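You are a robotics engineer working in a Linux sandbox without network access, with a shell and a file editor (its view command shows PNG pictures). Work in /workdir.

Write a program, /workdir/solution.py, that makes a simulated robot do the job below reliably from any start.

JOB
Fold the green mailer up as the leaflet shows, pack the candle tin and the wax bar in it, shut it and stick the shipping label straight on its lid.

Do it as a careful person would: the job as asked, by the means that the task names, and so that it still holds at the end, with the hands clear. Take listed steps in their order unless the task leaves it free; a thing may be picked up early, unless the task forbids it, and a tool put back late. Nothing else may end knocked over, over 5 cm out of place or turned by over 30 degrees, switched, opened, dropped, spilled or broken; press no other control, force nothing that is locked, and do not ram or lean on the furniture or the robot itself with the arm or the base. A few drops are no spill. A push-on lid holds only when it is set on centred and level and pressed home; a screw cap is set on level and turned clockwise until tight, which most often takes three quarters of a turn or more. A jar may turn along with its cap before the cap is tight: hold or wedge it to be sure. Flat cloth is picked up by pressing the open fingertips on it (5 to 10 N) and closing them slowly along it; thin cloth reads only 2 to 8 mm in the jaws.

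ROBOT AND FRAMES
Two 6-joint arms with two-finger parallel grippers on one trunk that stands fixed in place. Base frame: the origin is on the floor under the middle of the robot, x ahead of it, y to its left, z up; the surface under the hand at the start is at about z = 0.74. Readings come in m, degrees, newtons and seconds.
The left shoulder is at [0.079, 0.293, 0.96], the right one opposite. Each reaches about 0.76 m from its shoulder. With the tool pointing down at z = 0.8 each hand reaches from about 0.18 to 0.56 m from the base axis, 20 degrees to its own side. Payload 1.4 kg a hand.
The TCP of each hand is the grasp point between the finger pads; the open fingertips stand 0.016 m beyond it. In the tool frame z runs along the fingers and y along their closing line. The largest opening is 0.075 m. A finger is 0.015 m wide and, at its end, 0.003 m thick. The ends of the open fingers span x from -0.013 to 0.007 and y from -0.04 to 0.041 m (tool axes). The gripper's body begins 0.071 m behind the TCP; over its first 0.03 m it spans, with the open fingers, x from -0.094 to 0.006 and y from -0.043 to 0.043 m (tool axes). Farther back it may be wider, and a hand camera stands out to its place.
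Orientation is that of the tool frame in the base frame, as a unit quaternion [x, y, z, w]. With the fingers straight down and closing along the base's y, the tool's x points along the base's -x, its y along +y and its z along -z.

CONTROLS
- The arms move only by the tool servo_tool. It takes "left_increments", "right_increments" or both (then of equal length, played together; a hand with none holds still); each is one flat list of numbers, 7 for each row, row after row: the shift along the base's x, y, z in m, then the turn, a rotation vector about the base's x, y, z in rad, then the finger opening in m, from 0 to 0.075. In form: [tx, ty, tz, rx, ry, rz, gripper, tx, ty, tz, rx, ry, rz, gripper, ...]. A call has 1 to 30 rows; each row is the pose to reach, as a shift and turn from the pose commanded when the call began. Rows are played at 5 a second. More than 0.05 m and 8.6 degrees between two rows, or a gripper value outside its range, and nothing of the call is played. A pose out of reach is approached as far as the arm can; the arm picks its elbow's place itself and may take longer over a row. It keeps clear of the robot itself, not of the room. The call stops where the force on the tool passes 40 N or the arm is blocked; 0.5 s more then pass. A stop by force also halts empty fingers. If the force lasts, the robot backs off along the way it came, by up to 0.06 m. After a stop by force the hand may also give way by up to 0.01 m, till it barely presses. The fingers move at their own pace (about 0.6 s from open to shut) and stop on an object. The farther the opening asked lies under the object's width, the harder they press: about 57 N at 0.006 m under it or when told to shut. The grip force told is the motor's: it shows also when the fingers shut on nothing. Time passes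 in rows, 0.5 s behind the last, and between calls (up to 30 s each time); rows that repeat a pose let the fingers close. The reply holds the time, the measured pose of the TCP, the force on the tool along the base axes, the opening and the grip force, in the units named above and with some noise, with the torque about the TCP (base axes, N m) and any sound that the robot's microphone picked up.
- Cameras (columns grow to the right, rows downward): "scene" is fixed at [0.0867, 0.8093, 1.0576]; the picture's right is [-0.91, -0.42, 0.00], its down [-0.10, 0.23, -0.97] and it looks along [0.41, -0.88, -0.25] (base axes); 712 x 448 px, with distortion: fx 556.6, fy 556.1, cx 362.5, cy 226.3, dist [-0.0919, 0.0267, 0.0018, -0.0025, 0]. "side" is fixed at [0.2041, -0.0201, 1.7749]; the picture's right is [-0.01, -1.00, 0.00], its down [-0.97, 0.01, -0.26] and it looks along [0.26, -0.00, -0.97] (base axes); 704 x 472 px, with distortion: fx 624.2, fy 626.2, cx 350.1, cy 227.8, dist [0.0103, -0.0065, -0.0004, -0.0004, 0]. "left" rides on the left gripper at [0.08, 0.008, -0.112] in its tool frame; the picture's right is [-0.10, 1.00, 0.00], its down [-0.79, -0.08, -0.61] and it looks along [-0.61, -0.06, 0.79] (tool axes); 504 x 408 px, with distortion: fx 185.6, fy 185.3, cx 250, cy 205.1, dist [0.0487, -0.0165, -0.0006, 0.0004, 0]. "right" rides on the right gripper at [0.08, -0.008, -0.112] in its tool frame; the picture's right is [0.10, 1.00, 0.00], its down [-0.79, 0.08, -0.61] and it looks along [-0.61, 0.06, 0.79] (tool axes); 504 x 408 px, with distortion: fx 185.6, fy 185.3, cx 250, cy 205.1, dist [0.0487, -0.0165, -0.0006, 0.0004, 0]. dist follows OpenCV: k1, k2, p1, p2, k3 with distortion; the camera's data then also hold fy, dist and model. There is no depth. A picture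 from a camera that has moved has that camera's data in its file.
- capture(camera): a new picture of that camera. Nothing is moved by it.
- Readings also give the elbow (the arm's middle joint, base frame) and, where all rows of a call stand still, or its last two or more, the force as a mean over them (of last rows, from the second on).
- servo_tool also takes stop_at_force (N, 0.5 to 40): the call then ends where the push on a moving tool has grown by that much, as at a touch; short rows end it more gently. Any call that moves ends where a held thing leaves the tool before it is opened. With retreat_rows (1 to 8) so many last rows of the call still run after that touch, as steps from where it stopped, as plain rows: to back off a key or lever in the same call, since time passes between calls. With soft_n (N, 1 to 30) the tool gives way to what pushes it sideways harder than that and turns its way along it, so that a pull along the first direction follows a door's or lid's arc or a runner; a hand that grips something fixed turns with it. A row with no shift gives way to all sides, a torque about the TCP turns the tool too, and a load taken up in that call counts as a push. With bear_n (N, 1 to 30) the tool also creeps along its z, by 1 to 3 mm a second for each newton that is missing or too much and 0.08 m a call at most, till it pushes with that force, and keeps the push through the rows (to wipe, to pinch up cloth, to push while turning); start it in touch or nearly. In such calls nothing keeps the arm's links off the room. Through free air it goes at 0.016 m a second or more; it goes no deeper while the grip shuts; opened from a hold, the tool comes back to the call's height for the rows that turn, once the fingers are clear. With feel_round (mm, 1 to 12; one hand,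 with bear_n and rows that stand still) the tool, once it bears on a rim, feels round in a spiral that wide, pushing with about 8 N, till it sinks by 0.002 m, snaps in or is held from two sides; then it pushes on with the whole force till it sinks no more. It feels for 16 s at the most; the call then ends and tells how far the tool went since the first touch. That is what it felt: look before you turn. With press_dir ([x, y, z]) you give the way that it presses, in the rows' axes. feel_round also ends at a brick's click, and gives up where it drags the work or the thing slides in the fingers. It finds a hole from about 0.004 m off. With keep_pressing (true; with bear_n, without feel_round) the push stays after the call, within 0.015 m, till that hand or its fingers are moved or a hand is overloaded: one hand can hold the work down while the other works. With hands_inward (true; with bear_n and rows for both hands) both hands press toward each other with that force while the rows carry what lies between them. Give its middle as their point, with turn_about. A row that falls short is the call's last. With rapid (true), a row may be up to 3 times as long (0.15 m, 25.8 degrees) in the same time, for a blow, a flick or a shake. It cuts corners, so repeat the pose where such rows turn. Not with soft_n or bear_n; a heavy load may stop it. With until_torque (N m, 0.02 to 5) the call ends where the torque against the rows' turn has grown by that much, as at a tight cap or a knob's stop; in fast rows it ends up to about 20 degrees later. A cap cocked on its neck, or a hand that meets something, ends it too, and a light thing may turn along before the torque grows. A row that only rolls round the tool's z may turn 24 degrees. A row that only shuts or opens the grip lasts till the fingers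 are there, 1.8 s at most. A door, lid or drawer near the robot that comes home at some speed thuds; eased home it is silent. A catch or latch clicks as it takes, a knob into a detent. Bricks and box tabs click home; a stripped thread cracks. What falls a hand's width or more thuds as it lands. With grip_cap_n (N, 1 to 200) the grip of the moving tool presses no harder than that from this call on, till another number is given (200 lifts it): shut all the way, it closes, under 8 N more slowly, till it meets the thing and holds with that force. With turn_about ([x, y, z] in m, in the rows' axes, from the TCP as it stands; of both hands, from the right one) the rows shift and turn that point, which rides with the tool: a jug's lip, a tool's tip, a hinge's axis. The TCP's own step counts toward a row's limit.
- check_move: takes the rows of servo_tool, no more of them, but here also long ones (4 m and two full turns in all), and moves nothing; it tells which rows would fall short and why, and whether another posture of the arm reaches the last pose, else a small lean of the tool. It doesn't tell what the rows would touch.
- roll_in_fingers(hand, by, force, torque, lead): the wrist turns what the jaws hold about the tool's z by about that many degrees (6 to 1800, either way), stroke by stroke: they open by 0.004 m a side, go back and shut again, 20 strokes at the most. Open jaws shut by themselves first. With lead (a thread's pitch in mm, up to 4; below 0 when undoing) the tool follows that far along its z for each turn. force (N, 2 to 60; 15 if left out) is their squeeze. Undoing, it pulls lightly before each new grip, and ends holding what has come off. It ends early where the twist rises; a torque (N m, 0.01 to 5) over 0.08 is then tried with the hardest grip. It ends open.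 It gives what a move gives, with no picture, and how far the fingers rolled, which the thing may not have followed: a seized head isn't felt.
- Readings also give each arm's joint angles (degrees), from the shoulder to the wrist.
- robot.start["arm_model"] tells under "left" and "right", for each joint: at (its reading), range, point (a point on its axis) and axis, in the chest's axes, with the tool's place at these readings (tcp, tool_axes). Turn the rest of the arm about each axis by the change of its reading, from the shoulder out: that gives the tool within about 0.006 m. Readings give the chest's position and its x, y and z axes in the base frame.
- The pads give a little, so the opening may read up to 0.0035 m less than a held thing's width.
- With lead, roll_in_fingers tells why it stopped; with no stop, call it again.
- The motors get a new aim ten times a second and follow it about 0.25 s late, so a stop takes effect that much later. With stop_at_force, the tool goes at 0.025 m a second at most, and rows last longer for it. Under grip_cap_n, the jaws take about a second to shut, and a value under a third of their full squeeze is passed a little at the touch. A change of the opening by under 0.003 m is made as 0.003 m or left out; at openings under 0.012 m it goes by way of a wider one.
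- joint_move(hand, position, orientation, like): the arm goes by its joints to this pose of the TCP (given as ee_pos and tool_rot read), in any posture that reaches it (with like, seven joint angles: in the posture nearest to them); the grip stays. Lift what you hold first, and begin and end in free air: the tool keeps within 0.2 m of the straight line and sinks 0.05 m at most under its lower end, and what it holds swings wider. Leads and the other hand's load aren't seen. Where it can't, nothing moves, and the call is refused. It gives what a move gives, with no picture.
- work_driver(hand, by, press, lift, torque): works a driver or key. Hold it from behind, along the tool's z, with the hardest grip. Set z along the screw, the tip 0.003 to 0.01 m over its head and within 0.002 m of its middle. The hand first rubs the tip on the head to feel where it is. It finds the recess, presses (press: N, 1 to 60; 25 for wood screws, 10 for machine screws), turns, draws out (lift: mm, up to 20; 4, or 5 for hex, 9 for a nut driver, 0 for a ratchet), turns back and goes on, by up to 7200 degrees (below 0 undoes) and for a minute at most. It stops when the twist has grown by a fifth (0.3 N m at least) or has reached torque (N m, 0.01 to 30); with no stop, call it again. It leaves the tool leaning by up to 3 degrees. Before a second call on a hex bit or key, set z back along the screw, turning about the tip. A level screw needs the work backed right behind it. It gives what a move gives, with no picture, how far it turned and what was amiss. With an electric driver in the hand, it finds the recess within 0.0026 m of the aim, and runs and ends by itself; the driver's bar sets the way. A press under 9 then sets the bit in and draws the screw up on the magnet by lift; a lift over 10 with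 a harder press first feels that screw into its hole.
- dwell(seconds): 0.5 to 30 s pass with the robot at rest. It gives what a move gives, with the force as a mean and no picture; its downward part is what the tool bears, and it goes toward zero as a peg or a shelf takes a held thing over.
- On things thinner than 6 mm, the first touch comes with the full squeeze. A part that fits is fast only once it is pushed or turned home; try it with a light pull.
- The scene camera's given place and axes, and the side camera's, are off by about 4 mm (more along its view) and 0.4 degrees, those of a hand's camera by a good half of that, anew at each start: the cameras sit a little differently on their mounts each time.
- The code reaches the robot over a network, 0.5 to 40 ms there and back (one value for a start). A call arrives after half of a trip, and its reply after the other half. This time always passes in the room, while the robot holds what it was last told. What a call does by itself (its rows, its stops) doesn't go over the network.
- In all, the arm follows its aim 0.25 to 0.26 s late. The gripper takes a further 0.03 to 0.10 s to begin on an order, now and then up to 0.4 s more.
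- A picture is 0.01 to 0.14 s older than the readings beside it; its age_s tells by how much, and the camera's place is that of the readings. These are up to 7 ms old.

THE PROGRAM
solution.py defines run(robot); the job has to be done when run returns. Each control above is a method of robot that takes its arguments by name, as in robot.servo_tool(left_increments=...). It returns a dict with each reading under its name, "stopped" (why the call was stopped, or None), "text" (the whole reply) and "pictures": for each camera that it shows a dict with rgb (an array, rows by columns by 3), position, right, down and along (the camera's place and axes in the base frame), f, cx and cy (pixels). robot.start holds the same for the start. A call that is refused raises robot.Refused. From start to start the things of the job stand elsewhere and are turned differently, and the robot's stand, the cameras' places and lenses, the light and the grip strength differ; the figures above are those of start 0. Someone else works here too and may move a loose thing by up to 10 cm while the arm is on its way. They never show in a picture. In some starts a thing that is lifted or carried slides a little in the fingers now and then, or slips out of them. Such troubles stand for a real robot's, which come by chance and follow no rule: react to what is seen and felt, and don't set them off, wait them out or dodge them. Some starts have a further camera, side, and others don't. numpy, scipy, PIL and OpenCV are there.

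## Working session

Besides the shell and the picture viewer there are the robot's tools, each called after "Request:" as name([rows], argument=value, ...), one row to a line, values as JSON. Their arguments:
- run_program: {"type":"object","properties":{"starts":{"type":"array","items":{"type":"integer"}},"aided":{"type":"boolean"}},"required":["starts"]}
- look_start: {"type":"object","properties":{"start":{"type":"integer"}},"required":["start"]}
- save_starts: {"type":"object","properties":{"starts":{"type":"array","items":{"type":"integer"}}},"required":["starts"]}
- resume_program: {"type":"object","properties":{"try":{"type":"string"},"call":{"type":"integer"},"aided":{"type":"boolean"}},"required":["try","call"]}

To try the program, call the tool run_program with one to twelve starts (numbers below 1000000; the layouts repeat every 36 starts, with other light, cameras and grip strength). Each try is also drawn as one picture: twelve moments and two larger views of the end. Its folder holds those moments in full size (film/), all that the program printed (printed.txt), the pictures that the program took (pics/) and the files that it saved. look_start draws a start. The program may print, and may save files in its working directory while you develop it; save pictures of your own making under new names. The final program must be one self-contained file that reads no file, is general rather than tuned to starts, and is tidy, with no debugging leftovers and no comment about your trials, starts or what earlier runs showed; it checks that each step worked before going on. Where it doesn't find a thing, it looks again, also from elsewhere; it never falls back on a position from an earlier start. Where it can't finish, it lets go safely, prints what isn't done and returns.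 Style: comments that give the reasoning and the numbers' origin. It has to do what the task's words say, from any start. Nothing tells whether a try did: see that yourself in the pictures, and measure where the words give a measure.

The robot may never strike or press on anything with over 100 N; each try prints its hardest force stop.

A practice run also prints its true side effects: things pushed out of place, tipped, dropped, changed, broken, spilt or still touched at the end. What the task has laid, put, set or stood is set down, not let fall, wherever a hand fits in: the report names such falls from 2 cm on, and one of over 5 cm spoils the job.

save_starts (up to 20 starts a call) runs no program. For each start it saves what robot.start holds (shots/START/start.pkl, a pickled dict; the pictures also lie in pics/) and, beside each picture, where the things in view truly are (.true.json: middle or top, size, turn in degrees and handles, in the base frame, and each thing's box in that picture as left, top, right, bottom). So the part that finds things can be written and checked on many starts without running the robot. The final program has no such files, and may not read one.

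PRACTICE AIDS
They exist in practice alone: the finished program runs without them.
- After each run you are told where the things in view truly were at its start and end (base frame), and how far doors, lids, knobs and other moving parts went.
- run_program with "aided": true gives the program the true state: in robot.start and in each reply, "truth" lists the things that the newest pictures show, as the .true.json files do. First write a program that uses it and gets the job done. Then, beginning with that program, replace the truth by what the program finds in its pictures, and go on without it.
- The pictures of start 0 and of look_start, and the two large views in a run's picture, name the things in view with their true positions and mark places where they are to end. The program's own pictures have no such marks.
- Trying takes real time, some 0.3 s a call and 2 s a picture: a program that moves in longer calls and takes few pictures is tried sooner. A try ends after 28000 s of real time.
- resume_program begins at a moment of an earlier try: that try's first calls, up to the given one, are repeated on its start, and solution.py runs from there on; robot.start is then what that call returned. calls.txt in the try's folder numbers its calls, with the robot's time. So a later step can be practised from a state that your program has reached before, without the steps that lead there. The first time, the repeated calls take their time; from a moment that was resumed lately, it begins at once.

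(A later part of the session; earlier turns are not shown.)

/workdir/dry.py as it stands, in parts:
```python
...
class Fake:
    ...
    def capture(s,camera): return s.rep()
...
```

View /tmp/m.png

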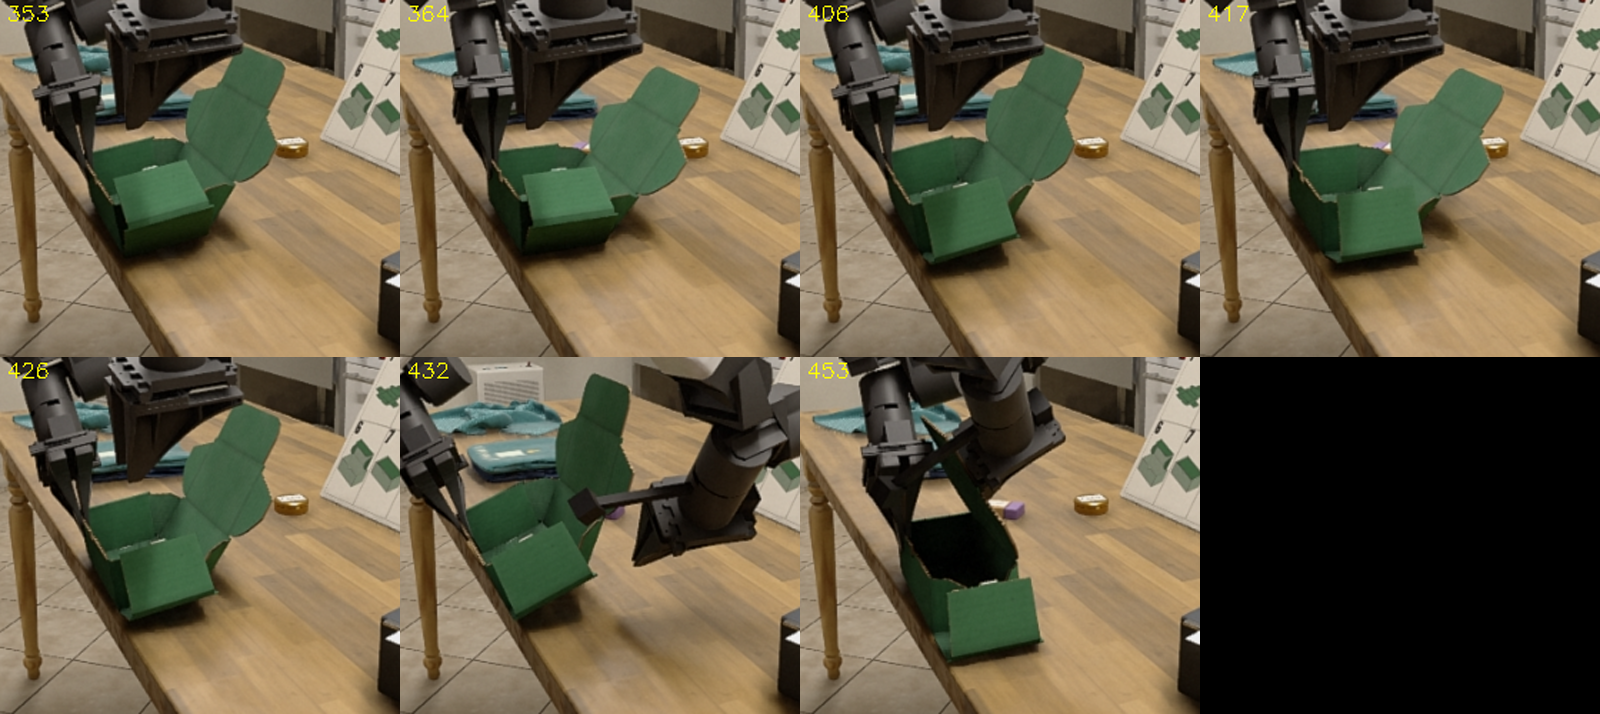

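```bash
cd /workdir; cat lab.py; cat lg.sh; grep -n "def attempt" -A22 src/*.py | cut -d- -f3- | cut -c1-130; grep MARK runs/104_start1010/log.txt | cut -c1-80
```

```text
"""development wrapper: builds the sources, logs, keeps pictures"""
import glob,sys,pickle,os,re
for _f in sorted(glob.glob('/workdir/src/*.py')): exec(compile(open(_f).read(),_f,'exec'))
np.set_printoptions(precision=1,suppress=True,linewidth=200)
DRY=False; TRUTH={}; RIG=None
SH={'green mailer ':'','left':'L','right':'R',' front ear':'fe',' back ear':'be',' inner wall':'in',' outer wall':'out',' wall top':'top',' lid wing':'wing','front wall':'F','back wall':'B','tuck flap':'tuck',' inner':'in',' outer':'out',' top':'top',' wing':'wing','front':'F','back':'B'}
def short(n):
    for k,v in SH.items(): n=n.replace(k,v)
    return n
LONG={short(n):n for n in PANEL}
def ints(a): return '('+' '.join('%.0f'%x for x in a)+')'
LAST={}
def boxof(m): return vec(*(1000*vec(*m['centre'])-[0,0,741.5]),m['tilt'],(m['yaw']+270)%360-180)
def state(rig,now):
    B=rig.belief; o=[]
    for s,n in list(LONG.items())[1:]:
        t=now.get(s,{}).get('now'); e=B[n]
        if t is not None and abs(t-e)>4: o.append('%s=%.0f/%.0f'%(s,e,t)+('?' if B.spread(n)>3 else ''))
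    m=now.get('green mailer'); b=B['box']
    return ' '.join(o)+(' box'+ints(b-[0,0,TABLE,0,0,0]) if not m else ' err'+ints([*(b[:3]-[0,0,TABLE]-boxof(m)[:3]),b[3],b[4],b[5]-boxof(m)[4]]))
def tstate(now,force=()):
    o=[]
    for s,t in now.items():
        if 'now' in t and abs(t['now']-LAST.get(s,0))>(1.5 if s not in force else -1): o.append('%s=%.0f'%(s,t['now'])); LAST[s]=t['now']
    m=now.get('green mailer')
    if m and np.abs(boxof(m)-LAST.get('box',0)).max()>2.1: LAST['box']=boxof(m); o.append(ints(boxof(m)))
    for n in ('candle tin','wax bar'):
        if m and n in now:
            b=boxof(m); p=(rot(-b[4]*Z)@(1000*vec(*now[n]['centre'])-[b[0],b[1],743]))
            if abs(p[1])<90 and np.abs(p[:2]-LAST.get(n,0)).max()>2.5: LAST[n]=p[:2]; o.append(n[:3]+ints(p[:2]))
    t=now.get('shipping label')
    if t:
        p=np.r_[1000*vec(*t['centre'])-[0,0,740],t['yaw']+90,t['tilt'],1000*np.diff(t['foot_top_z'])]
        if 'label' in LAST and np.abs(p-LAST['label']).max()>1.1:
            b=LAST.get('box',np.zeros(5)); q=p.copy()
            if np.linalg.norm(p[:2]-b[:2])<120: q[:2]=(rot(-b[4]*Z)@np.r_[p[:2]-b[:2],0])[:2]; q[3]-=b[4]
            o.append('lab'+ints(q)); LAST['label']=p
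        LAST.setdefault('label',p)
    return ' '.join(o)
_seek=Belief.seek; _choose=Belief.choose
def seek(self,pics):
    if DRY: return
    a=self['box'].copy(); _seek(self,pics)
    if np.abs(a-self['box']).max()>1: print('  SEEK',RIG.robot.n,ints(self['box']-a))
def choose(self,pics,names):
    if DRY: return
    a=[self[n] for n in names]; _choose(self,pics,names)
    if names: print('  chose',RIG.robot.n,*['%s %.0f>%.0f/%.0f'%(short(n),b,self[n],RIG.robot.fresh.get(short(n),{}).get('now',np.nan)) for n,b in zip(names,a)])
Belief.seek=seek; Belief.choose=choose
def line():
    f=sys._getframe()
    while f and ('c_move' in f.f_code.co_filename or 'lab.py' in f.f_code.co_filename or 'dry.py' in f.f_code.co_filename or f.f_code.co_name=='servo_tool' or f.f_code.co_filename=='<string>'): f=f.f_back
    return '%s:%d'%(f.f_code.co_name,f.f_lineno) if f else ''
def overlay(B,pic,name):
    k=2 if pic.camera in SIGN else 3
    im=cv2.resize(pic.rgb[:,:,::-1],None,fx=k,fy=k,interpolation=cv2.INTER_CUBIC); T,S=B.poses()
    pa,pt,_=B.outline(pic); P=np.einsum('nij,nj->ni',T[pa],pt)+S[pa]
    for p in pic.project(P): cv2.circle(im,tuple(int(x) for x in (p+0.5)*k),1,(0,0,255),-1)
    if pic.camera not in SIGN:
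        c=(pic.project(B['box'][:3]+50*Z)*k).astype(int); x=np.clip(c[0]-504,0,im.shape[1]-1008); y=np.clip(c[1]-408,0,im.shape[0]-816); im=im[y:y+816,x:x+1008]
    os.makedirs('ov',exist_ok=True); cv2.imwrite('ov/%s.jpg'%name,im)
class Spy:
    def __init__(s,robot): s.r=robot; s.start=robot.start; s.Refused=robot.Refused; s.n=0; s.now={}; s.fresh={}
    def __getattr__(s,name):
        def call(**kw):
            r=getattr(s.r,name)(**kw); s.n+=1
            if r.get('truth'):
                s.now={short(t['name']):t for t in r['truth']}; TRUTH.update(s.now); s.fresh.update(s.now)
            if name!='capture':
                s.fresh=dict(s.now)
                ex={k:v for k,v in r.items() if not k.startswith(('chest','truth','pictures','text','time','stopped','stops so')) and not k.endswith(('_ee_pos','_tool_rot','force','_torque','_gap','angles','_elbow','z of')) and v}
                if ex: print('  EXTRA',s.n,line(),str(ex)[:170])
                if r['stopped']: print('  STOP',s.n,line(),r['stopped'][17:75].replace('the ',''))
            return r
        return call
_fit=Belief.fit
def fit(self,pics):
    if DRY or not pics: return 999
    before=pickle.dumps((self.x,self.cov,self.posture)); n=_fit(self,pics); s=RIG.robot
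    print('  see',s.n,line(),n,state(RIG,s.fresh),tstate(s.fresh))
    for p in pics: overlay(self,p,'%03d_%s'%(s.n,p.camera))
    pickle.dump((before,[(p.camera,p.rgb,p.focal,p.centre,p.read,getattr(p,'joints',None),getattr(p,'strain',None)) for p in pics],dict(s.fresh)),open('ov/%03d.pkl'%s.n,'wb'))
    return n
Belief.fit=fit
def st(tag,*hands,only=None):
    r=RIG; f=r.box(); o=[]
    for h in hands: o.append('%s%s lag%s F%s g%.0f/%.0fN'%(h[0],ints(f.local(r.point(h))),ints(r.goal[h].place-r.read[h][0]),ints(r.force[h]),r.width[h],r.reply[h+'_grip_force']))
    print(tag,r.robot.n,*o,'|',tstate(r.robot.now))
def snap(*cams):
    """pictures that are only looked at"""
    if DRY: return
    for c in cams or RIG.fixed:
        p=Picture(c,RIG.robot.capture(camera=c)['pictures'][c])
        if c in SIGN: p.joints=joint_axes(c,*RIG.read[c]); p.strain=strain(*p.joints,RIG.read[c][0],RIG.goal[c].load)
        p.turn,p.eye=RIG.belief.camera_pose(p,RIG.belief.x); overlay(RIG.belief,p,'%03d_%s'%(RIG.robot.n,c))
    print('  snap',RIG.robot.n,tstate(RIG.robot.fresh))
def mark():
    """state for resuming after the last call"""
    if not DRY: pickle.dump({k:v for k,v in RIG.__dict__.items() if k not in('robot','reply')},open('mark%03d.pkl'%RIG.robot.n,'wb')); print('MARK',RIG.robot.n,line())
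def begin(robot,resume=None,cls=None):
    global RIG
    cls=cls or globals().get('Job',Rig)
    if not DRY: sys.stdout=open('log.txt','w',buffering=1)
    spy=Spy(robot)
    if resume:
        RIG=cls.__new__(cls); RIG.__dict__.update(pickle.load(open(glob.glob('/workdir/runs/%03d_start%d/mark%03d.pkl'%resume)[0],'rb'))); RIG.robot=spy; spy.n=resume[2]
        RIG.__dict__.setdefault('trim',{h:np.zeros(6) for h in SIGN})
        if DRY: robot.st={h:(RIG.aim[h][0]/1000,RIG.aim[h][1],RIG.aim[h][2]/1000) for h in SIGN}
    else: RIG=cls(spy)
    return RIG
VERB=set()
def tline(*hands):
    r=RIG; f=r.box(); who=line()
    if not DRY and who.split(':')[0] in VERB: print(' t',r.robot.n,*['%s%s F%s'%(h[0],ints(f.local(r.point(h))),ints(r.force[h])) for h in hands],tstate(r.robot.now))
def true_spot(name,yaw=None):
    from laymap import truth
    os.chdir('/workdir'); t=TRUTH.get(name) or truth(26)[name]; os.chdir(HERE)
    return Frame(1000*t['centre'][0],1000*t['centre'][1],t['yaw'] if yaw is None else yaw)
HERE=os.getcwd()
def things():
    f=RIG.box()
    print('  things',*['%s%s y%.0f t%.0f'%(n[:3],ints(f.local(1000*vec(*t['centre']))),t['yaw']-f.yaw,t['tilt']) for n,t in RIG.robot.now.items() if n in('wax bar','candle tin','shipping label')])

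def verdict():
    if DRY: return
    snap(*RIG.fixed); T=RIG.robot.fresh; m=TRUTH.get('green mailer'); t=TRUTH.get('shipping label'); b=boxof(m)
    print('END',RIG.robot.n,'lab'+ints([*(rot(-b[4]*Z)@(1000*vec(*t['centre'])-[b[0],b[1],740])),wrap(t['yaw']+90-b[4])]),*['%s=%.0f'%(k,TRUTH[k]['now']) for k in('lid','tuck','F','B','Lwing','Rwing') if k in TRUTH])
def guard(job):
    """short report of a crash"""
    import traceback
    try: job(); verdict()
    except Trouble as e: print('TROUBLE',e)
    except Exception as e:
        if DRY: raise
        print('CRASH',repr(e),[(f.name,f.lineno) for f in traceback.extract_tb(e.__traceback__)][1:])

def failed(t): print('  FAILED',RIG.robot.n,str(t)[:90],[(f.name,f.lineno) for f in __import__('traceback').extract_tb(t.__traceback__) if 'c_move' not in f.filename][-1])
def saw(thing,score,p,yaw):
    if score is not None: saw.score=score
    if score is None or score<LEAST_SCORE[thing]:
        t=TRUTH.get('shipping label' if thing==LABEL else thing)
        print('  saw',RIG.robot.n,thing[:3],'%.2f'%saw.score,ints([*p[:2],yaw]),'err'+ints([*(p[:2]-1000*vec(*t['centre'][:2])),0 if thing==TIN else wrap(2*(yaw-t['yaw']-90*(thing==LABEL)))/2]) if t else '')
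def planned():
    r=RIG; print('plan edge %.0f'%r.edge,*['%s%s%.0f/%.0f'%(k[:2],ints([*f.origin[:2],f.yaw][:2+(f.yaw!=0)]),min(99,r.clear[cells(f.place(STAGES[k].room))].min()),min(leeway(h,f.pose(p,tool(h,*a),0)) for h,p,a in STAGES[k].poses)) for k,f in r.places.items()])
    if not DRY:
        im=np.stack([np.clip(r.clear*6,0,255),np.clip(r.clear*6,0,255)*(r.work>6),np.clip(r.clear*6,0,255)],-1).astype(np.uint8)
        for t in(TIN,WAX): i,j=cells(r.spots[t].origin); cv2.circle(im,(int(j),int(i)),RADIUS[t]//4,(0,0,255),1)
        os.makedirs('ov',exist_ok=True); cv2.imwrite('ov/map.jpg',im[::-1,::-1])

def trace(*hands):
    if DRY: return
    r=RIG; m=r.robot.now.get('green mailer'); f=r.box(); o=[]
    if m: b=boxof(m); f=Frame(b[0],b[1],b[4])
    for h in SIGN:
        if h in hands or r.goal[h].load.any() or h in r.holds:
            o.append('%s%s~%sF%sg%.0f'%(h[0].upper() if h in hands else h[0],ints(f.local(r.point(h))),ints(r.goal[h].place-r.read[h][0]),ints(r.force[h]),r.width[h]))
    print('t',r.robot.n,line(),*o,'|',tstate(r.robot.now))
#!/bin/bash
# lg.sh run start [from to [hand]] : events (no range) or trace of calls from..to
f=$(ls -d /workdir/runs/$(printf %03d $1)_start$2/log.txt | tail -1)
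if [ -z "$3" ]; then grep -v '^t \|fit_blank\|^MARK' $f; else awk -v a=$3 -v b=$4 '($2+0>=a && $2+0<=b && $1!="MARK")' $f | grep -v fit_blank; fi | sed 's/  */ /g; s/-0\([ )]\)/0\1/g; s/ | *$//; s/force on tool passed its limit at/F/; s/^t //' | cut -c1-${CUT:-150}
src/a_model.py:33:def attempt(step, recover, tries=4):
    """Do a step; where it fails, put things in order and do it again."""
    for left in range(tries - 1, -1, -1):
        try:
            if left < tries - 1:
                recover()
            return step()
        except Trouble as trouble:
            failed(trouble)  #dbg
            if not left:
                raise
            print(f"Trying again, because {trouble}.")


def vec(*a):
    return np.array(a, float)


def unit(a):
    return a / (np.linalg.norm(a, axis=-1, keepdims=True) + 1e-12)


def sin(a):
MARK 10 lay_out:355
MARK 42 job:6
MARK 82 prise_ear:100
MARK 96 take_front:136
MARK 107 raise_front:166
MARK 131 raise_back:222
MARK 149 fold_ear:244
MARK 167 fold_ear:244
MARK 189 roll:270
MARK 217 latch:313
MARK 230 change_hands:347
MARK 248 fold_ear:244
MARK 266 fold_ear:244
MARK 290 roll:270
MARK 345 latch:313
MARK 378 set_down:391
MARK 419 fold:428
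MARK 483 pack_one:53
MARK 525 pack_one:53
MARK 584 crease_wings:148
MARK 606 crease_tuck:74
MARK 617 crease_lid:91
MARK 660 close_once:173
```

```bash
cd /workdir; CUT=190 ./lg.sh 104 1010 274 348 | cut -c1-150
```

```text
274 raise_outer:255 L(-53 57 157)~(-4 -3 2)F(0 -1 -2)g3 R(-22 -268 79)~(2 1 0)F(0 0 2)g4 | F=89 (406 140 114 2 0)
275 raise_outer:257 L(-52 57 158)~(1 -3 1)F(0 0 -2)g3 R(-12 -266 27)~(4 2 0)F(0 0 2)g4 | (400 139 114 1 -1)
276 raise_outer:257 L(-52 58 161)~(4 0 -1)F(-3 1 -1)g3 R(0 -195 25)~(2 3 1)F(2 -1 1)g4 | (394 72 120 1 -2)
277 raise_outer:257 L(-50 57 123)~(8 -4 -1)F(-1 1 2)g3 R(0 -179 25)~(2 2 0)F(0 -3 2)g4 | Rtop=7 Rin=7 Rout=10 (393 78 78 2 -2)
278 raise_outer:257 L(-50 58 89)~(10 -7 0)F(-1 1 1)g3 R(0 -160 23)~(2 1 1)F(-1 -3 2)g4 | Rtop=15 Rin=14 Rout=20 (393 79 44 2 -2)
279 raise_outer:257 L(-52 58 64)~(7 -6 0)F(-2 2 1)g3 R(-10 -144 25)~(4 2 3)F(2 -1 -2)g4 | Rout=33 Rin=12 F=88 Rfe=79 (401 74 20 2 -2)
280 raise_outer:257 L(-53 58 54)~(2 -3 -1)F(-1 1 2)g3 R(-12 -128 36)~(1 0 3)F(1 -1 -4)g4 | Rtop=10 Rout=46 Rin=9 Rfe=83 (406 70 12 1 -2)
281 raise_outer:257 L(-53 57 53)~(0 -1 -1)F(-2 0 0)g3 R(-14 -113 46)~(1 1 3)F(1 0 -1)g0 | Rtop=6 Rout=62 Rfe=86 Rin=5 Rbe=67
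282 raise_outer:257 L(-53 58 52)~(-2 -1 0)F(1 1 1)g3 R(-15 -97 51)~(2 2 5)F(1 -1 -4)g4 | Rtop=2 Rout=84 Rfe=89 Rin=1 Rbe=85 (405 73 10 2 -1)
283 raise_outer:262 L(-53 59 51)~(-1 -2 -2)F(0 0 2)g3 r(-15 -97 51)~(2 2 5)F(1 -1 -1)g4
284 raise_outer:262 L(-52 58 50)~(0 -2 -2)F(-2 2 3)g3 r(-14 -98 51)~(2 2 5)F(1 -1 -3)g4 | (403 74 8 2 -1)
285 raise_outer:262 L(-52 58 49)~(0 -1 -3)F(0 2 3)g3 r(-14 -98 51)~(2 2 5)F(0 -2 -3)g4
286 raise_outer:262 L(-53 58 46)~(0 -1 -3)F(0 1 2)g3 r(-14 -98 51)~(2 2 5)F(1 -1 -3)g4 | (403 74 4 2 -1)
287 raise_outer:262 L(-53 58 44)~(0 -2 -2)F(0 1 2)g3 r(-15 -98 51)~(2 2 5)F(1 -1 -2)g4
288 raise_outer:262 L(-53 58 42)~(-1 -2 -2)F(-1 1 4)g3 r(-16 -98 51)~(2 2 5)F(1 0 -3)g4 | F=89
289 raise_outer:262 L(-54 58 41)~(-1 -2 -3)F(-2 2 9)g3 r(-16 -98 52)~(2 2 4)F(1 0 -2)g4
290 raise_outer:262 L(-52 58 42)~(-1 -2 0)F(-1 0 12)g3 r(-16 -98 52)~(2 2 4)F(0 -2 -3)g4
291 sweep:268 l(-52 58 42)~(0 -1 0)F(1 0 10)g3 R(-9 -93 105)~(1 0 4)F(0 -1 -2)g4 | Rtop=4 Rout=87 Rbe=87
292 sweep:268 l(-52 58 42)~(0 -1 0)F(1 -1 10)g3 R(-9 -72 110)~(1 -2 -1)F(-4 -4 1)g4 | Rin=10 Rtop=13 Rout=90 Rbe=90
293 sweep:268 l(-52 58 42)~(-1 -2 1)F(1 -1 8)g3 R(-9 -75 93)~(1 -4 -3)F(-4 -3 1)g46 | Rin=13 Rtop=31 (405 74 0 1 -1)
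294 sweep:268 l(-52 58 42)~(-1 -2 1)F(-1 -1 7)g3 R(-8 -72 77)~(0 -5 -5)F(-3 -2 2)g62 | Rtop=53
295 sweep:268 l(-52 58 42)~(-1 -2 1)F(0 -1 7)g3 R(-9 -71 58)~(1 -4 -3)F(-4 -3 2)g59 | Rtop=83 Rout=85 Rbe=86
296 sweep:268 l(-51 58 42)~(-1 -2 1)F(1 -1 8)g3 R(-9 -72 47)~(2 0 -3)F(-3 -5 3)g52 | Rin=35 Rtop=80 Rout=82 Rbe=83
297 sweep:268 l(-51 58 42)~(-1 -2 1)F(0 0 9)g3 R(-9 -68 35)~(2 -2 -3)F(-5 -4 3)g50 | Rin=48 Rout=85 Rbe=86
298 sweep:268 l(-51 58 42)~(-1 -2 1)F(-1 -1 10)g3 R(-9 -70 23)~(3 -2 -1)F(-5 -4 2)g41 | Rin=46 Rout=88 Rtop=95 Rbe=88
299 sweep:268 l(-51 58 42)~(-1 -2 1)F(-1 1 9)g3 R(-8 -74 17)~(3 -1 -1)F(-5 -4 1)g30 | Rin=55 Rout=90 Rtop=99
300 sweep:268 l(-52 57 42)~(0 -2 1)F(0 -1 9)g3 R(-8 -79 16)~(2 -1 -1)F(1 1 1)g23 | Rin=88 Rtop=77
301 sweep:268 l(-52 57 42)~(0 -2 1)F(0 1 8)g3 R(-8 -82 18)~(2 -2 3)F(0 1 -4)g17 | Rin=96 Rtop=76
302 latch:299 l(-52 58 43)~(0 0 0)F(0 1 7)g3 R(-8 -85 22)~(1 0 6)F(4 4 -4)g9 | Rin=111 Rtop=69 Rbe=90
303 latch:299 l(-52 59 42)~(0 0 1)F(0 0 5)g3 R(-9 -84 26)~(2 0 5)F(1 1 -3)g14 | Rin=107
304 latch:299 l(-52 58 42)~(0 0 1)F(0 0 6)g3 R(-8 -84 26)~(1 0 5)F(5 3 0)g9 | Rin=110
305 latch:303 l(-51 59 42)~(-1 0 1)F(0 0 6)g3 R(-9 -84 24)~(3 0 6)F(5 2 8)g9
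306 latch:303 l(-51 59 42)~(-1 0 1)F(0 0 6)g3 R(-9 -84 23)~(3 1 4)F(4 1 8)g9
307 latch:303 l(-51 59 42)~(-1 0 1)F(0 -1 4)g3 R(-9 -84 22)~(3 1 2)F(4 0 13)g9
308 latch:303 l(-51 59 42)~(-1 0 1)F(0 -1 6)g3 R(-9 -84 22)~(3 1 0)F(4 -1 18)g9
309 latch:303 l(-51 59 42)~(-1 0 1)F(0 0 6)g3 R(-9 -84 21)~(3 0 -2)F(-1 -4 18)g9
310 latch:303 l(-51 59 42)~(-1 0 1)F(0 0 4)g3 R(-9 -84 21)~(3 1 -4)F(-1 -2 20)g9
311 latch:303 l(-51 59 42)~(-1 0 1)F(0 -1 5)g3 R(-9 -84 20)~(4 1 -5)F(0 -2 24)g9 | Rtop=71
312 latch:304 l(-51 59 42)~(-1 0 1)F(0 1 6)g3 R(-8 -84 12)~(2 1 1)F(-3 -1 0)g18
313 latch:299 l(-52 59 42)~(-1 0 1)F(0 -2 4)g3 R(-7 -85 26)~(0 -1 5)F(5 4 0)g9 | Rin=112 Rtop=68 (405 71 2 1 -1)
314 latch:299 l(-51 59 42)~(-1 0 1)F(0 0 6)g3 R(-7 -84 27)~(-1 -3 4)F(0 1 -2)g14 | Rin=106
315 latch:299 l(-51 59 42)~(0 0 1)F(0 -1 6)g3 R(-7 -85 27)~(-1 -2 3)F(5 4 0)g9 | Rin=111
316 latch:303 l(-52 58 42)~(-1 0 1)F(0 -2 5)g3 R(-7 -84 25)~(1 -3 5)F(-1 -3 6)g9
317 latch:303 l(-52 58 42)~(-1 0 1)F(-1 -2 6)g3 R(-7 -84 24)~(1 -3 3)F(-2 -3 9)g9 | Rtop=70
318 latch:303 l(-52 58 42)~(-1 0 1)F(0 -2 4)g3 R(-7 -84 24)~(1 -3 1)F(0 -3 14)g9
319 latch:303 l(-52 58 42)~(-1 0 1)F(0 -1 4)g3 R(-7 -84 23)~(1 -3 -1)F(2 -1 17)g9
320 latch:303 l(-52 58 42)~(-1 0 1)F(0 -2 3)g3 R(-7 -84 22)~(1 -3 -3)F(1 -1 20)g9
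321 latch:303 l(-52 58 42)~(-1 0 1)F(0 0 4)g3 R(-8 -85 21)~(2 -2 -4)F(4 0 24)g9
322 latch:303 l(-52 58 42)~(-1 0 1)F(0 -1 5)g3 R(-8 -85 21)~(2 -2 -6)F(0 -2 25)g9
323 latch:304 l(-51 58 42)~(0 0 1)F(-1 -1 5)g3 R(-8 -87 10)~(3 -1 3)F(4 4 -1)g18 | Rin=108
324 latch:299 l(-51 59 42)~(-1 1 1)F(-1 -2 4)g3 R(-8 -87 24)~(0 -5 6)F(2 1 0)g9 | Rin=112 Rtop=68
325 latch:299 l(-51 59 42)~(-1 0 1)F(0 -1 4)g3 R(-8 -88 27)~(1 -6 4)F(1 0 -2)g14 | Rin=108 Rtop=70
326 latch:299 l(-51 59 42)~(-1 1 1)F(0 -2 3)g3 R(-7 -87 27)~(0 -7 3)F(-1 1 0)g9 | Rin=110
327 latch:303 l(-52 59 42)~(-1 1 1)F(0 -3 3)g3 R(-7 -87 26)~(2 -7 4)F(4 5 7)g9
328 latch:303 l(-51 59 42)~(-1 1 1)F(-1 -3 3)g3 R(-6 -87 25)~(2 -7 2)F(-3 -1 11)g9
329 latch:303 l(-51 59 42)~(-1 1 1)F(0 -3 3)g3 R(-6 -87 24)~(2 -7 1)F(-3 -1 13)g9
330 latch:303 l(-51 59 42)~(-1 1 1)F(-1 -2 4)g3 R(-6 -86 24)~(1 -7 -1)F(-2 -1 17)g9
331 latch:303 l(-51 59 42)~(-1 1 1)F(1 -3 4)g3 R(-6 -87 23)~(1 -7 -3)F(-2 0 20)g9
332 latch:303 l(-51 59 42)~(-1 1 1)F(0 -3 2)g3 R(-6 -87 23)~(2 -7 -5)F(0 1 23)g9
333 latch:303 l(-51 59 42)~(-1 1 1)F(0 -3 2)g3 R(-8 -88 21)~(3 -6 -6)F(0 1 25)g9
334 latch:304 l(-51 59 42)~(-1 1 1)F(0 -2 3)g3 R(-8 -91 11)~(3 -4 2)F(-1 0 -1)g18 | Rin=104 Rtop=77
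335 latch:299 l(-51 60 42)~(-1 1 1)F(-1 -1 5)g3 R(-7 -85 28)~(0 -4 2)F(-1 -2 0)g9
336 latch:299 l(-52 59 42)~(-1 1 1)F(0 -2 5)g3 R(-7 -86 26)~(1 -3 3)F(1 0 -1)g14
337 latch:299 l(-52 59 42)~(-1 1 1)F(0 -2 5)g3 R(-6 -85 27)~(0 -2 1)F(4 3 2)g9
338 latch:303 l(-52 58 42)~(-1 1 1)F(1 -3 3)g3 R(-6 -85 26)~(1 -2 2)F(2 1 12)g9
339 latch:303 l(-52 58 42)~(-1 1 1)F(1 -2 3)g3 R(-7 -85 26)~(2 -2 0)F(2 -1 15)g9
340 latch:303 l(-52 58 42)~(-1 1 1)F(0 -2 4)g3 R(-7 -85 25)~(2 -2 -2)F(0 -1 19)g9
341 latch:303 l(-52 58 42)~(-1 1 1)F(0 -3 3)g3 R(-7 -85 25)~(2 -2 -4)F(-1 -2 22)g9
 EXTRA 342 latch:303 {'heard': 'click'}
342 latch:303 l(-52 58 42)~(-1 1 1)F(0 -2 4)g3 R(-7 -85 24)~(2 -2 -6)F(0 -2 25)g9 | Rin=101 Rtop=80
343 latch:304 l(-52 58 42)~(-1 1 1)F(0 0 4)g3 R(-7 -87 14)~(2 -1 3)F(1 2 0)g18
344 latch:311 l(-52 58 42)~(-1 1 1)F(0 -2 4)g3 R(-7 -87 14)~(2 -1 3)F(4 3 -1)g26
345 latch:312 l(-52 58 42)~(-1 1 1)F(-1 -2 5)g3 R(-3 -85 85)~(-2 -2 6)F(0 0 -2)g26
346 steer:24 L(-53 56 44)~(-3 0 0)F(-2 1 3)g3 | (406 67 2 1 -4)
347 steer:25 L(-52 56 44)~(-5 1 1)F(4 0 2)g3
```

```bash
cd /workdir; sed -n 372,470p runs/103_start1010/calls.txt | awk '{printf "%s:%s%s ", $1,$2,($4=="capture"?"c":"")}'; echo; cat > solution.py <<'E'
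def run(robot):
    s=robot.start
    print(s['stopped'],s['left_force'],s['right_force'],s['right_finger_gap'],s['left_finger_gap'],s['left_ee_pos'],s['right_ee_pos'])
    r=robot.capture(camera='scene')
    print({t['name'][13:]:round(t['now']) for t in r['truth'] if 'now' in t and 'right' in t['name']}, [(t['centre'],t['yaw'],t['tilt']) for t in r['truth'] if t['name']=='green mailer'])
    robot.capture(camera='right'); robot.capture(camera='side')
E
```

```text
372:400.3 373:401.0 374:401.7 375:402.4 376:403.9 377:404.7 378:405.5 379:406.2 380:406.2c 381:406.2c 382:406.3c 383:411.9 384:412.8 385:413.5 386:414.5 387:415.4 388:416.1 389:416.2c 390:416.2c 391:416.2c 392:421.7 393:422.4 394:424.9 395:424.9c 396:425.0c 397:425.0c 398:431.0 399:431.7 400:432.4 401:433.2 402:434.1 403:435.1 404:436.0 405:436.8 406:437.5 407:438.2 408:438.9 409:440.9 410:442.0 411:442.7 412:444.2 413:445.0 414:445.7 415:446.4 416:446.4c 417:446.4c 418:446.5c 419:451.7 420:452.6 421:453.5 422:454.4 423:455.8 424:456.5 425:459.6 
```

Request:
resume_program(try="103_start1010", call=362, aided=true)

```text
start 1010: the program ran to its end; ended at 388 s after 3 calls; force stops 1, the hardest at 40 N; side effects: sp mailer front is still touched; sp mailer right front ear is still touched; picture: runs/105_start1010/film.png
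truly, at the start (base frame, m): green mailer middle [0.474, -0.016, 0.741], turned -78.0 degrees; candle tin middle [0.685, 0.241, 0.75], turned -6.0 degrees; green mailer inside top [0.478, -0.015, 0.743], turned -78.0 degrees; wax bar middle [0.546, 0.28, 0.749], turned 140.0 degrees; shipping label middle [0.536, -0.326, 0.815], turned -71.0 degrees; green mailer front wall middle [0.398, -0.032, 0.741], turned to 0.0 degrees (shut 90.0, open 0.0); green mailer right front ear middle [0.423, -0.139, 0.741], turned to -0.0 degrees (shut 90.0, open 0.0); green mailer left front ear middle [0.377, 0.076, 0.741], turned to -0.0 degrees (shut 90.0, open 0.0); green mailer right outer wall middle [0.501, -0.138, 0.741], turned to -0.0 degrees (shut 90.0, open 0.0); green mailer right wall top middle [0.508, -0.172, 0.741], turned to -0.0 degrees (shut 90.0, open 0.0); green mailer right inner wall middle [0.515, -0.205, 0.741], turned to -0.0 degrees (shut 90.0, open 0.0); green mailer left outer wall middle [0.448, 0.106, 0.741], turned to -0.0 degrees (shut 90.0, open 0.0); green mailer back wall middle [0.551, 0.001, 0.741], turned to -0.0 degrees (shut 90.0, open 0.0); green mailer right back ear middle [0.572, -0.107, 0.741], turned to 0.0 degrees (shut 90.0, open 0.0); green mailer left wall top middle [0.441, 0.141, 0.741], turned to -0.0 degrees (shut 90.0, open 0.0); green mailer left back ear middle [0.526, 0.108, 0.741], turned to 0.0 degrees (shut 90.0, open 0.0)
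truly, at the end (base frame, m): green mailer middle [0.406, 0.07, 0.742], turned -92.0 degrees; candle tin middle [0.685, 0.241, 0.75], turned -6.0 degrees; green mailer inside top [0.41, 0.07, 0.744], turned -92.0 degrees; wax bar middle [0.546, 0.28, 0.749], turned 140.0 degrees; shipping label middle [0.536, -0.326, 0.815], turned -71.0 degrees; green mailer right front ear middle [0.376, -0.018, 0.773], turned to 90.2 degrees (shut 90.0, open 0.0); green mailer left front ear middle [0.383, 0.161, 0.772], turned to 89.4 degrees (shut 90.0, open 0.0); green mailer right outer wall middle [0.401, -0.053, 0.754], turned to 19.5 degrees (shut 90.0, open 0.0); green mailer right inner wall middle [0.4, -0.069, 0.798], turned to 44.8 degrees (shut 90.0, open 0.0); green mailer left wall top middle [0.41, 0.161, 0.805], turned to 80.5 degrees (shut 90.0, open 0.0); green mailer left inner wall middle [0.41, 0.157, 0.775], turned to 98.7 degrees (shut 90.0, open 0.0); green mailer left outer wall middle [0.41, 0.164, 0.773], turned to 89.6 degrees (shut 90.0, open 0.0); green mailer right back ear middle [0.459, -0.037, 0.774], turned to 42.3 degrees (shut 90.0, open 0.0); green mailer right wall top middle [0.4, -0.083, 0.768], turned to 55.1 degrees (shut 90.0, open 0.0); green mailer front wall middle [0.359, 0.072, 0.773], turned to 89.6 degrees (shut 90.0, open 0.0); green mailer left back ear middle [0.462, 0.158, 0.777], turned to 89.1 degrees (shut 90.0, open 0.0)
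truly, parts that move: green mailer front wall turns from 90 (shut) to 0 (open) degrees: 0 at the start, -27.3 to 111.8 on the way, 89.6 at the end; green mailer right front ear turns from 90 (shut) to 0 (open) degrees: -0 at the start, -0 to 152.1 on the way, 90.2 at the end; green mailer left front ear turns from 90 (shut) to 0 (open) degrees: -0 at the start, -0 to 157.6 on the way, 89.4 at the end; green mailer right outer wall turns from 90 (shut) to 0 (open) degrees: -0 at the start, -7.2 to 90.3 on the way, 19.5 at the end; green mailer right wall top turns from 90 (shut) to 0 (open) degrees: -0 at the start, -0 to 100 on the way, 55.1 at the end; green mailer right inner wall turns from 90 (shut) to 0 (open) degrees: -0 at the start, -0 to 85.6 on the way, 44.8 at the end; green mailer left outer wall turns from 90 (shut) to 0 (open) degrees: -0 at the start, -2.2 to 92.1 on the way, 89.6 at the end; green mailer back wall turns from 90 (shut) to 0 (open) degrees: -0 at the start, -0 to 124.7 on the way, 46.8 at the end
None [-2.8, 1.5, 11.4] [3.6, 3.1, -0.4] 0.0026 0.0026 [0.359, 0.1444, 0.7935] [0.3928, -0.0089, 0.785]
{'right front ear': 90, 'right outer wall': 20, 'right inner wall': 45, 'right back ear': 42, 'right wall top': 55} [([0.406, 0.07, 0.742], -92.0, 0)]
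```

```bash
cd /workdir; sed -n 276,320p runs/103_start1010/calls.txt | awk '{printf "%s:%s%s ", $1,$2,($4=="capture"?"c":($4=="servo_tool"?"":$4))}'; echo; head -3 runs/103_start1010/calls.txt
```

```text
276:296.9 277:297.6 278:298.4 279:299.1 280:299.1c 281:299.1c 282:299.2c 283:307.4 284:308.3 285:309.4 286:310.5 287:311.6 288:312.4 289:313.2 290:313.9 291:314.6 292:315.3 293:316.1 294:316.8 295:317.5 296:318.2 297:319.0 298:319.7 299:320.4 300:322.1 301:323.2 302:324.4 303:325.3 304:326.2 305:327.1 306:328.1 307:329.5 308:330.7 309:332.7 310:333.4 311:334.9 312:335.8 313:336.7 314:338.0 315:340.1 316:341.0 317:341.7 318:341.7c 319:341.7c 320:341.8c 
1 3.0 s servo_tool
2 3.0 s capture
3 3.0 s capture
```

Request:
resume_program(try="103_start1010", call=309, aided=true)

```text
start 1010: the program ran to its end; ended at 333 s after 3 calls; force stops 0; side effects: sp mailer front is still touched; sp mailer right inner is still touched; picture: runs/106_start1010/film.png
truly, at the start (base frame, m): green mailer middle [0.474, -0.016, 0.741], turned -78.0 degrees; candle tin middle [0.685, 0.241, 0.75], turned -6.0 degrees; green mailer inside top [0.478, -0.015, 0.743], turned -78.0 degrees; wax bar middle [0.546, 0.28, 0.749], turned 140.0 degrees; shipping label middle [0.536, -0.326, 0.815], turned -71.0 degrees; green mailer front wall middle [0.398, -0.032, 0.741], turned to 0.0 degrees (shut 90.0, open 0.0); green mailer right front ear middle [0.423, -0.139, 0.741], turned to -0.0 degrees (shut 90.0, open 0.0); green mailer left front ear middle [0.377, 0.076, 0.741], turned to -0.0 degrees (shut 90.0, open 0.0); green mailer right outer wall middle [0.501, -0.138, 0.741], turned to -0.0 degrees (shut 90.0, open 0.0); green mailer right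 wall top middle [0.508, -0.172, 0.741], turned to -0.0 degrees (shut 90.0, open 0.0); green mailer right inner wall middle [0.515, -0.205, 0.741], turned to -0.0 degrees (shut 90.0, open 0.0); green mailer left outer wall middle [0.448, 0.106, 0.741], turned to -0.0 degrees (shut 90.0, open 0.0); green mailer back wall middle [0.551, 0.001, 0.741], turned to -0.0 degrees (shut 90.0, open 0.0); green mailer right back ear middle [0.572, -0.107, 0.741], turned to 0.0 degrees (shut 90.0, open 0.0); green mailer left wall top middle [0.441, 0.141, 0.741], turned to -0.0 degrees (shut 90.0, open 0.0); green mailer left back ear middle [0.526, 0.108, 0.741], turned to 0.0 degrees (shut 90.0, open 0.0)
truly, at the end (base frame, m): green mailer middle [0.406, 0.069, 0.741], turned -92.0 degrees; candle tin middle [0.685, 0.241, 0.75], turned -6.0 degrees; green mailer inside top [0.41, 0.069, 0.743], turned -92.0 degrees; wax bar middle [0.546, 0.28, 0.749], turned 140.0 degrees; shipping label middle [0.536, -0.326, 0.815], turned -71.0 degrees; green mailer right inner wall middle [0.404, -0.01, 0.776], turned to 85.6 degrees (shut 90.0, open 0.0); green mailer right outer wall middle [0.403, -0.024, 0.773], turned to 88.8 degrees (shut 90.0, open 0.0); green mailer right front ear middle [0.377, -0.02, 0.772], turned to 89.3 degrees (shut 90.0, open 0.0); green mailer right wall top middle [0.403, -0.022, 0.805], turned to 79.7 degrees (shut 90.0, open 0.0); green mailer left front ear middle [0.382, 0.16, 0.772], turned to 89.4 degrees (shut 90.0, open 0.0); green mailer right back ear middle [0.455, -0.023, 0.777], turned to 88.5 degrees (shut 90.0, open 0.0); green mailer left wall top middle [0.409, 0.16, 0.805], turned to 80.5 degrees (shut 90.0, open 0.0); green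 mailer left inner wall middle [0.409, 0.156, 0.775], turned to 98.8 degrees (shut 90.0, open 0.0); green mailer left outer wall middle [0.409, 0.163, 0.773], turned to 89.6 degrees (shut 90.0, open 0.0); green mailer front wall middle [0.359, 0.071, 0.773], turned to 89.0 degrees (shut 90.0, open 0.0); green mailer left back ear middle [0.461, 0.158, 0.777], turned to 89.1 degrees (shut 90.0, open 0.0)
truly, parts that move: green mailer front wall turns from 90 (shut) to 0 (open) degrees: 0 at the start, -27.3 to 111.8 on the way, 89 at the end; green mailer right front ear turns from 90 (shut) to 0 (open) degrees: -0 at the start, -0 to 152.1 on the way, 89.3 at the end; green mailer left front ear turns from 90 (shut) to 0 (open) degrees: -0 at the start, -0 to 157.6 on the way, 89.4 at the end; green mailer right outer wall turns from 90 (shut) to 0 (open) degrees: -0 at the start, -7.2 to 90.3 on the way, 88.8 at the end; green mailer right wall top turns from 90 (shut) to 0 (open) degrees: -0 at the start, -0 to 99.9 on the way, 79.7 at the end; green mailer right inner wall turns from 90 (shut) to 0 (open) degrees: -0 at the start, -0 to 85.6 on the way, 85.6 at the end; green mailer left outer wall turns from 90 (shut) to 0 (open) degrees: -0 at the start, -2.2 to 92.1 on the way, 89.6 at the end; green mailer back wall turns from 90 (shut) to 0 (open) degrees: -0 at the start, -0 to 124.7 on the way, 47.9 at the end
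stopped in row 1 (right hand): the held thing left the tool; the commanded pose is now the measured one [-0.4, 0.7, 3.8] [-1.8, -0.7, 0.3] 0.023 0.0026 [0.3584, 0.1429, 0.7937] [0.3981, -0.0039, 0.7768]
{'right inner wall': 86, 'right outer wall': 89, 'right front ear': 89, 'right wall top': 80, 'right back ear': 88} [([0.406, 0.069, 0.741], -92.0, 0)]
```

Request:
resume_program(try="103_start1010", call=311, aided=true)

```text
start 1010: the program ran to its end; ended at 335 s after 3 calls; force stops 1, the hardest at 40 N; side effects: sp mailer front is still touched; sp mailer right inner is still touched; picture: runs/107_start1010/film.png
truly, at the start (base frame, m): green mailer middle [0.474, -0.016, 0.741], turned -78.0 degrees; candle tin middle [0.685, 0.241, 0.75], turned -6.0 degrees; green mailer inside top [0.478, -0.015, 0.743], turned -78.0 degrees; wax bar middle [0.546, 0.28, 0.749], turned 140.0 degrees; shipping label middle [0.536, -0.326, 0.815], turned -71.0 degrees; green mailer front wall middle [0.398, -0.032, 0.741], turned to 0.0 degrees (shut 90.0, open 0.0); green mailer right front ear middle [0.423, -0.139, 0.741], turned to -0.0 degrees (shut 90.0, open 0.0); green mailer left front ear middle [0.377, 0.076, 0.741], turned to -0.0 degrees (shut 90.0, open 0.0); green mailer right outer wall middle [0.501, -0.138, 0.741], turned to -0.0 degrees (shut 90.0, open 0.0); green mailer right wall top middle [0.508, -0.172, 0.741], turned to -0.0 degrees (shut 90.0, open 0.0); green mailer right inner wall middle [0.515, -0.205, 0.741], turned to -0.0 degrees (shut 90.0, open 0.0); green mailer left outer wall middle [0.448, 0.106, 0.741], turned to -0.0 degrees (shut 90.0, open 0.0); green mailer back wall middle [0.551, 0.001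, 0.741], turned to -0.0 degrees (shut 90.0, open 0.0); green mailer right back ear middle [0.572, -0.107, 0.741], turned to 0.0 degrees (shut 90.0, open 0.0); green mailer left wall top middle [0.441, 0.141, 0.741], turned to -0.0 degrees (shut 90.0, open 0.0); green mailer left back ear middle [0.526, 0.108, 0.741], turned to 0.0 degrees (shut 90.0, open 0.0)
truly, at the end (base frame, m): green mailer middle [0.406, 0.069, 0.742], turned -92.0 degrees; candle tin middle [0.685, 0.241, 0.75], turned -6.0 degrees; green mailer inside top [0.41, 0.069, 0.743], turned -92.0 degrees; wax bar middle [0.546, 0.28, 0.749], turned 140.0 degrees; shipping label middle [0.536, -0.326, 0.815], turned -71.0 degrees; green mailer right inner wall middle [0.404, -0.011, 0.776], turned to 82.7 degrees (shut 90.0, open 0.0); green mailer right outer wall middle [0.403, -0.024, 0.773], turned to 88.9 degrees (shut 90.0, open 0.0); green mailer right front ear middle [0.376, -0.02, 0.772], turned to 89.3 degrees (shut 90.0, open 0.0); green mailer right wall top middle [0.403, -0.021, 0.805], turned to 83.7 degrees (shut 90.0, open 0.0); green mailer right back ear middle [0.455, -0.023, 0.778], turned to 88.6 degrees (shut 90.0, open 0.0); green mailer left wall top middle [0.409, 0.16, 0.805], turned to 80.5 degrees (shut 90.0, open 0.0); green mailer left inner wall middle [0.409, 0.156, 0.775], turned to 98.8 degrees (shut 90.0, open 0.0); green mailer left outer wall middle [0.409, 0.163, 0.773], turned to 89.6 degrees (shut 90.0, open 0.0); green mailer front wall middle [0.359, 0.071, 0.773], turned to 89.0 degrees (shut 90.0, open 0.0); green mailer left back ear middle [0.461, 0.158, 0.778], turned to 89.1 degrees (shut 90.0, open 0.0); green mailer back wall middle [0.474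, 0.067, 0.765], turned to 47.9 degrees (shut 90.0, open 0.0)
truly, parts that move: green mailer front wall turns from 90 (shut) to 0 (open) degrees: 0 at the start, 0 to 89 on the way, 89 at the end; green mailer right front ear turns from 90 (shut) to 0 (open) degrees: -0 at the start, -0 to 89.3 on the way, 89.3 at the end; green mailer left front ear turns from 90 (shut) to 0 (open) degrees: -0 at the start, -0 to -0 on the way, -0 at the end; green mailer right outer wall turns from 90 (shut) to 0 (open) degrees: -0 at the start, -0 to 88.9 on the way, 88.9 at the end; green mailer right wall top turns from 90 (shut) to 0 (open) degrees: -0 at the start, -0 to 83.7 on the way, 83.7 at the end; green mailer right inner wall turns from 90 (shut) to 0 (open) degrees: -0 at the start, -0 to 85.6 on the way, 82.7 at the end; green mailer left outer wall turns from 90 (shut) to 0 (open) degrees: -0 at the start, -0 to 89.6 on the way, 89.6 at the end; green mailer back wall turns from 90 (shut) to 0 (open) degrees: -0 at the start, -0 to 47.9 on the way, 47.9 at the end
stopped in row 1 (left hand): the force on the tool passed its limit at 40 N (the readings are from after the stop); the commanded pose is now the measured one [-3.4, 0.5, 1.6] [2.3, 2.6, -0.3] 0.023 0.0026 [0.358, 0.1425, 0.7936] [0.398, -0.0045, 0.7743]
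{'right inner wall': 83, 'right outer wall': 89, 'right front ear': 89, 'right wall top': 84, 'right back ear': 89} [([0.406, 0.069, 0.742], -92.0, 0)]
```

```bash
cd /workdir; grep -n "def overshot" -A22 src/*.py | cut -d- -f3- | cut -c1-140; grep -h -A3 "STOP.*held thing" runs/{099,100,101,102,104}_start*/log.txt | sed 's/  */ /g' | grep -A3 "STOP.*\(sweep\|latch\|raise_outer\|fold_ear\)" | cut -c1-135 | head -40
```

```text
src/a_model.py:243:def overshot(hand, place, turn, force):
    """The command that makes the fingertips push with this force at this pose."""
    axes, points = joint_axes(hand, place, turn)
    extra, shift = bent(axes, points, strain(axes, points, place + turn @ TIP, force))
    return extra @ place + shift, extra @ turn
 STOP 286 sweep:256 (left hand): held thing left tool; commanded p
t 286 sweep:256 L(-7 86 18)~(2 6 2)F(0 0 -0)g19 r(-65 -25 47)~(-5 -0 1)F(-1 0 1)g2 | Lin=95 Ltop=76
t 287 sweep:256 R(-65 -26 47)~(-5 1 1)F(1 0 2)g2 | Lin=93
t 288 sweep:256 L(-7 86 18)~(2 6 2)F(4 -2 -3)g19 r(-65 -26 46)~(-5 1 2)F(-1 -0 4)g2 | 
--
 STOP 348 sweep:256 (right hand): held thing left tool; commanded 
t 348 sweep:256 l(-50 52 42)~(1 1 0)F(-2 1 5)g2 R(-9 -84 18)~(-1 -0 -3)F(-0 0 -0)g23 | Rin=92 Rtop=77
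t 349 sweep:256 L(-50 53 41)~(-0 2 1)F(-3 3 9)g2 | Rin=89
t 350 sweep:256 l(-50 53 41)~(-0 2 1)F(-2 4 9)g2 R(-9 -81 17)~(-1 -1 -2)F(-0 -0 2)g23 | 
--
 STOP 338 sweep:256 (right hand): held thing left tool; commanded 
t 338 sweep:256 l(-52 51 41)~(-0 0 -0)F(-1 0 5)g2 R(-11 -84 17)~(-1 -4 -3)F(0 1 1)g23 | Rin=88 Rtop=79
t 339 sweep:256 L(-53 51 40)~(0 -0 1)F(2 -1 13)g2 | 
t 340 sweep:256 l(-53 51 40)~(1 0 1)F(1 2 13)g2 R(-11 -85 16)~(-1 -2 -2)F(0 0 2)g23 | 
 STOP 341 sweep:256 (right hand): held thing left tool; commanded 
t 341 sweep:256 l(-53 49 41)~(-0 1 -0)F(0 2 4)g2 R(-9 -87 16)~(-2 -4 4)F(-0 1 -1)g17 | Rin=98 Rout=89 Rtop=74
t 342 sweep:256 L(-54 49 40)~(1 0 1)F(-3 4 10)g2 | 
t 343 sweep:256 l(-54 50 40)~(0 0 1)F(-3 3 10)g2 R(-9 -88 17)~(-1 -4 3)F(3 3 -5)g17 | 
--
 STOP 541 sweep:256 (right hand): held thing left tool; commanded 
t 541 sweep:256 l(-48 48 43)~(-0 1 0)F(-1 1 3)g3 R(-7 -92 18)~(2 -5 8)F(0 0 -1)g18 | Rin=106 Rtop=70
t 542 sweep:256 L(-48 49 42)~(-1 0 1)F(-2 1 9)g3 | 
t 543 sweep:256 l(-48 49 42)~(-1 0 1)F(-2 1 9)g3 R(-6 -94 21)~(1 -4 4)F(2 1 -3)g18 | 
--
 STOP 264 latch:287 (left hand): held thing left tool; commanded p
t 264 latch:287 L(-7 92 24)~(6 6 9)F(1 -0 -1)g14 r(-62 -24 48)~(-2 -2 -1)F(0 -1 2)g2 | Lin=103
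t 265 latch:287 R(-64 -25 46)~(-1 -1 1)F(0 -0 4)g2 | 
t 266 latch:287 L(-4 93 30)~(4 6 4)F(-0 -2 -3)g14 r(-64 -25 46)~(-1 -1 1)F(-0 -1 5)g2 | 
--
 STOP 362 sweep:256 (right hand): held thing left tool; commanded 
t 362 sweep:256 l(-50 56 40)~(-0 -0 0)F(0 1 4)g2 R(-9 -79 17)~(2 0 -1)F(-0 -1 0)g24 | Rin=80 Rtop=85
t 363 sweep:256 L(-50 57 39)~(0 -0 1)F(-1 5 10)g2 | Rin=82
t 364 sweep:256 l(-50 57 39)~(0 -0 1)F(-2 4 9)g2 R(-9 -80 17)~(2 0 -1)F(-5 -5 0)g22 | 
--
 STOP 378 sweep:256 (right hand): held thing left tool; commanded 
t 378 sweep:256 l(-47 51 42)~(-1 2 -0)F(-1 1 2)g3 R(-7 -87 18)~(-1 -7 1)F(-1 1 -1)g17 | Rin=95 Rtop=76
t 379 sweep:256 L(-48 51 41)~(-0 1 0)F(2 -0 12)g3 | 
t 380 sweep:256 l(-48 51 41)~(-0 1 1)F(2 0 10)g3 R(-7 -88 19)~(-1 -6 0)F(-0 0 -1)g17 | 
--
 STOP 234 sweep:256 (left hand): held thing left tool; commanded p
```

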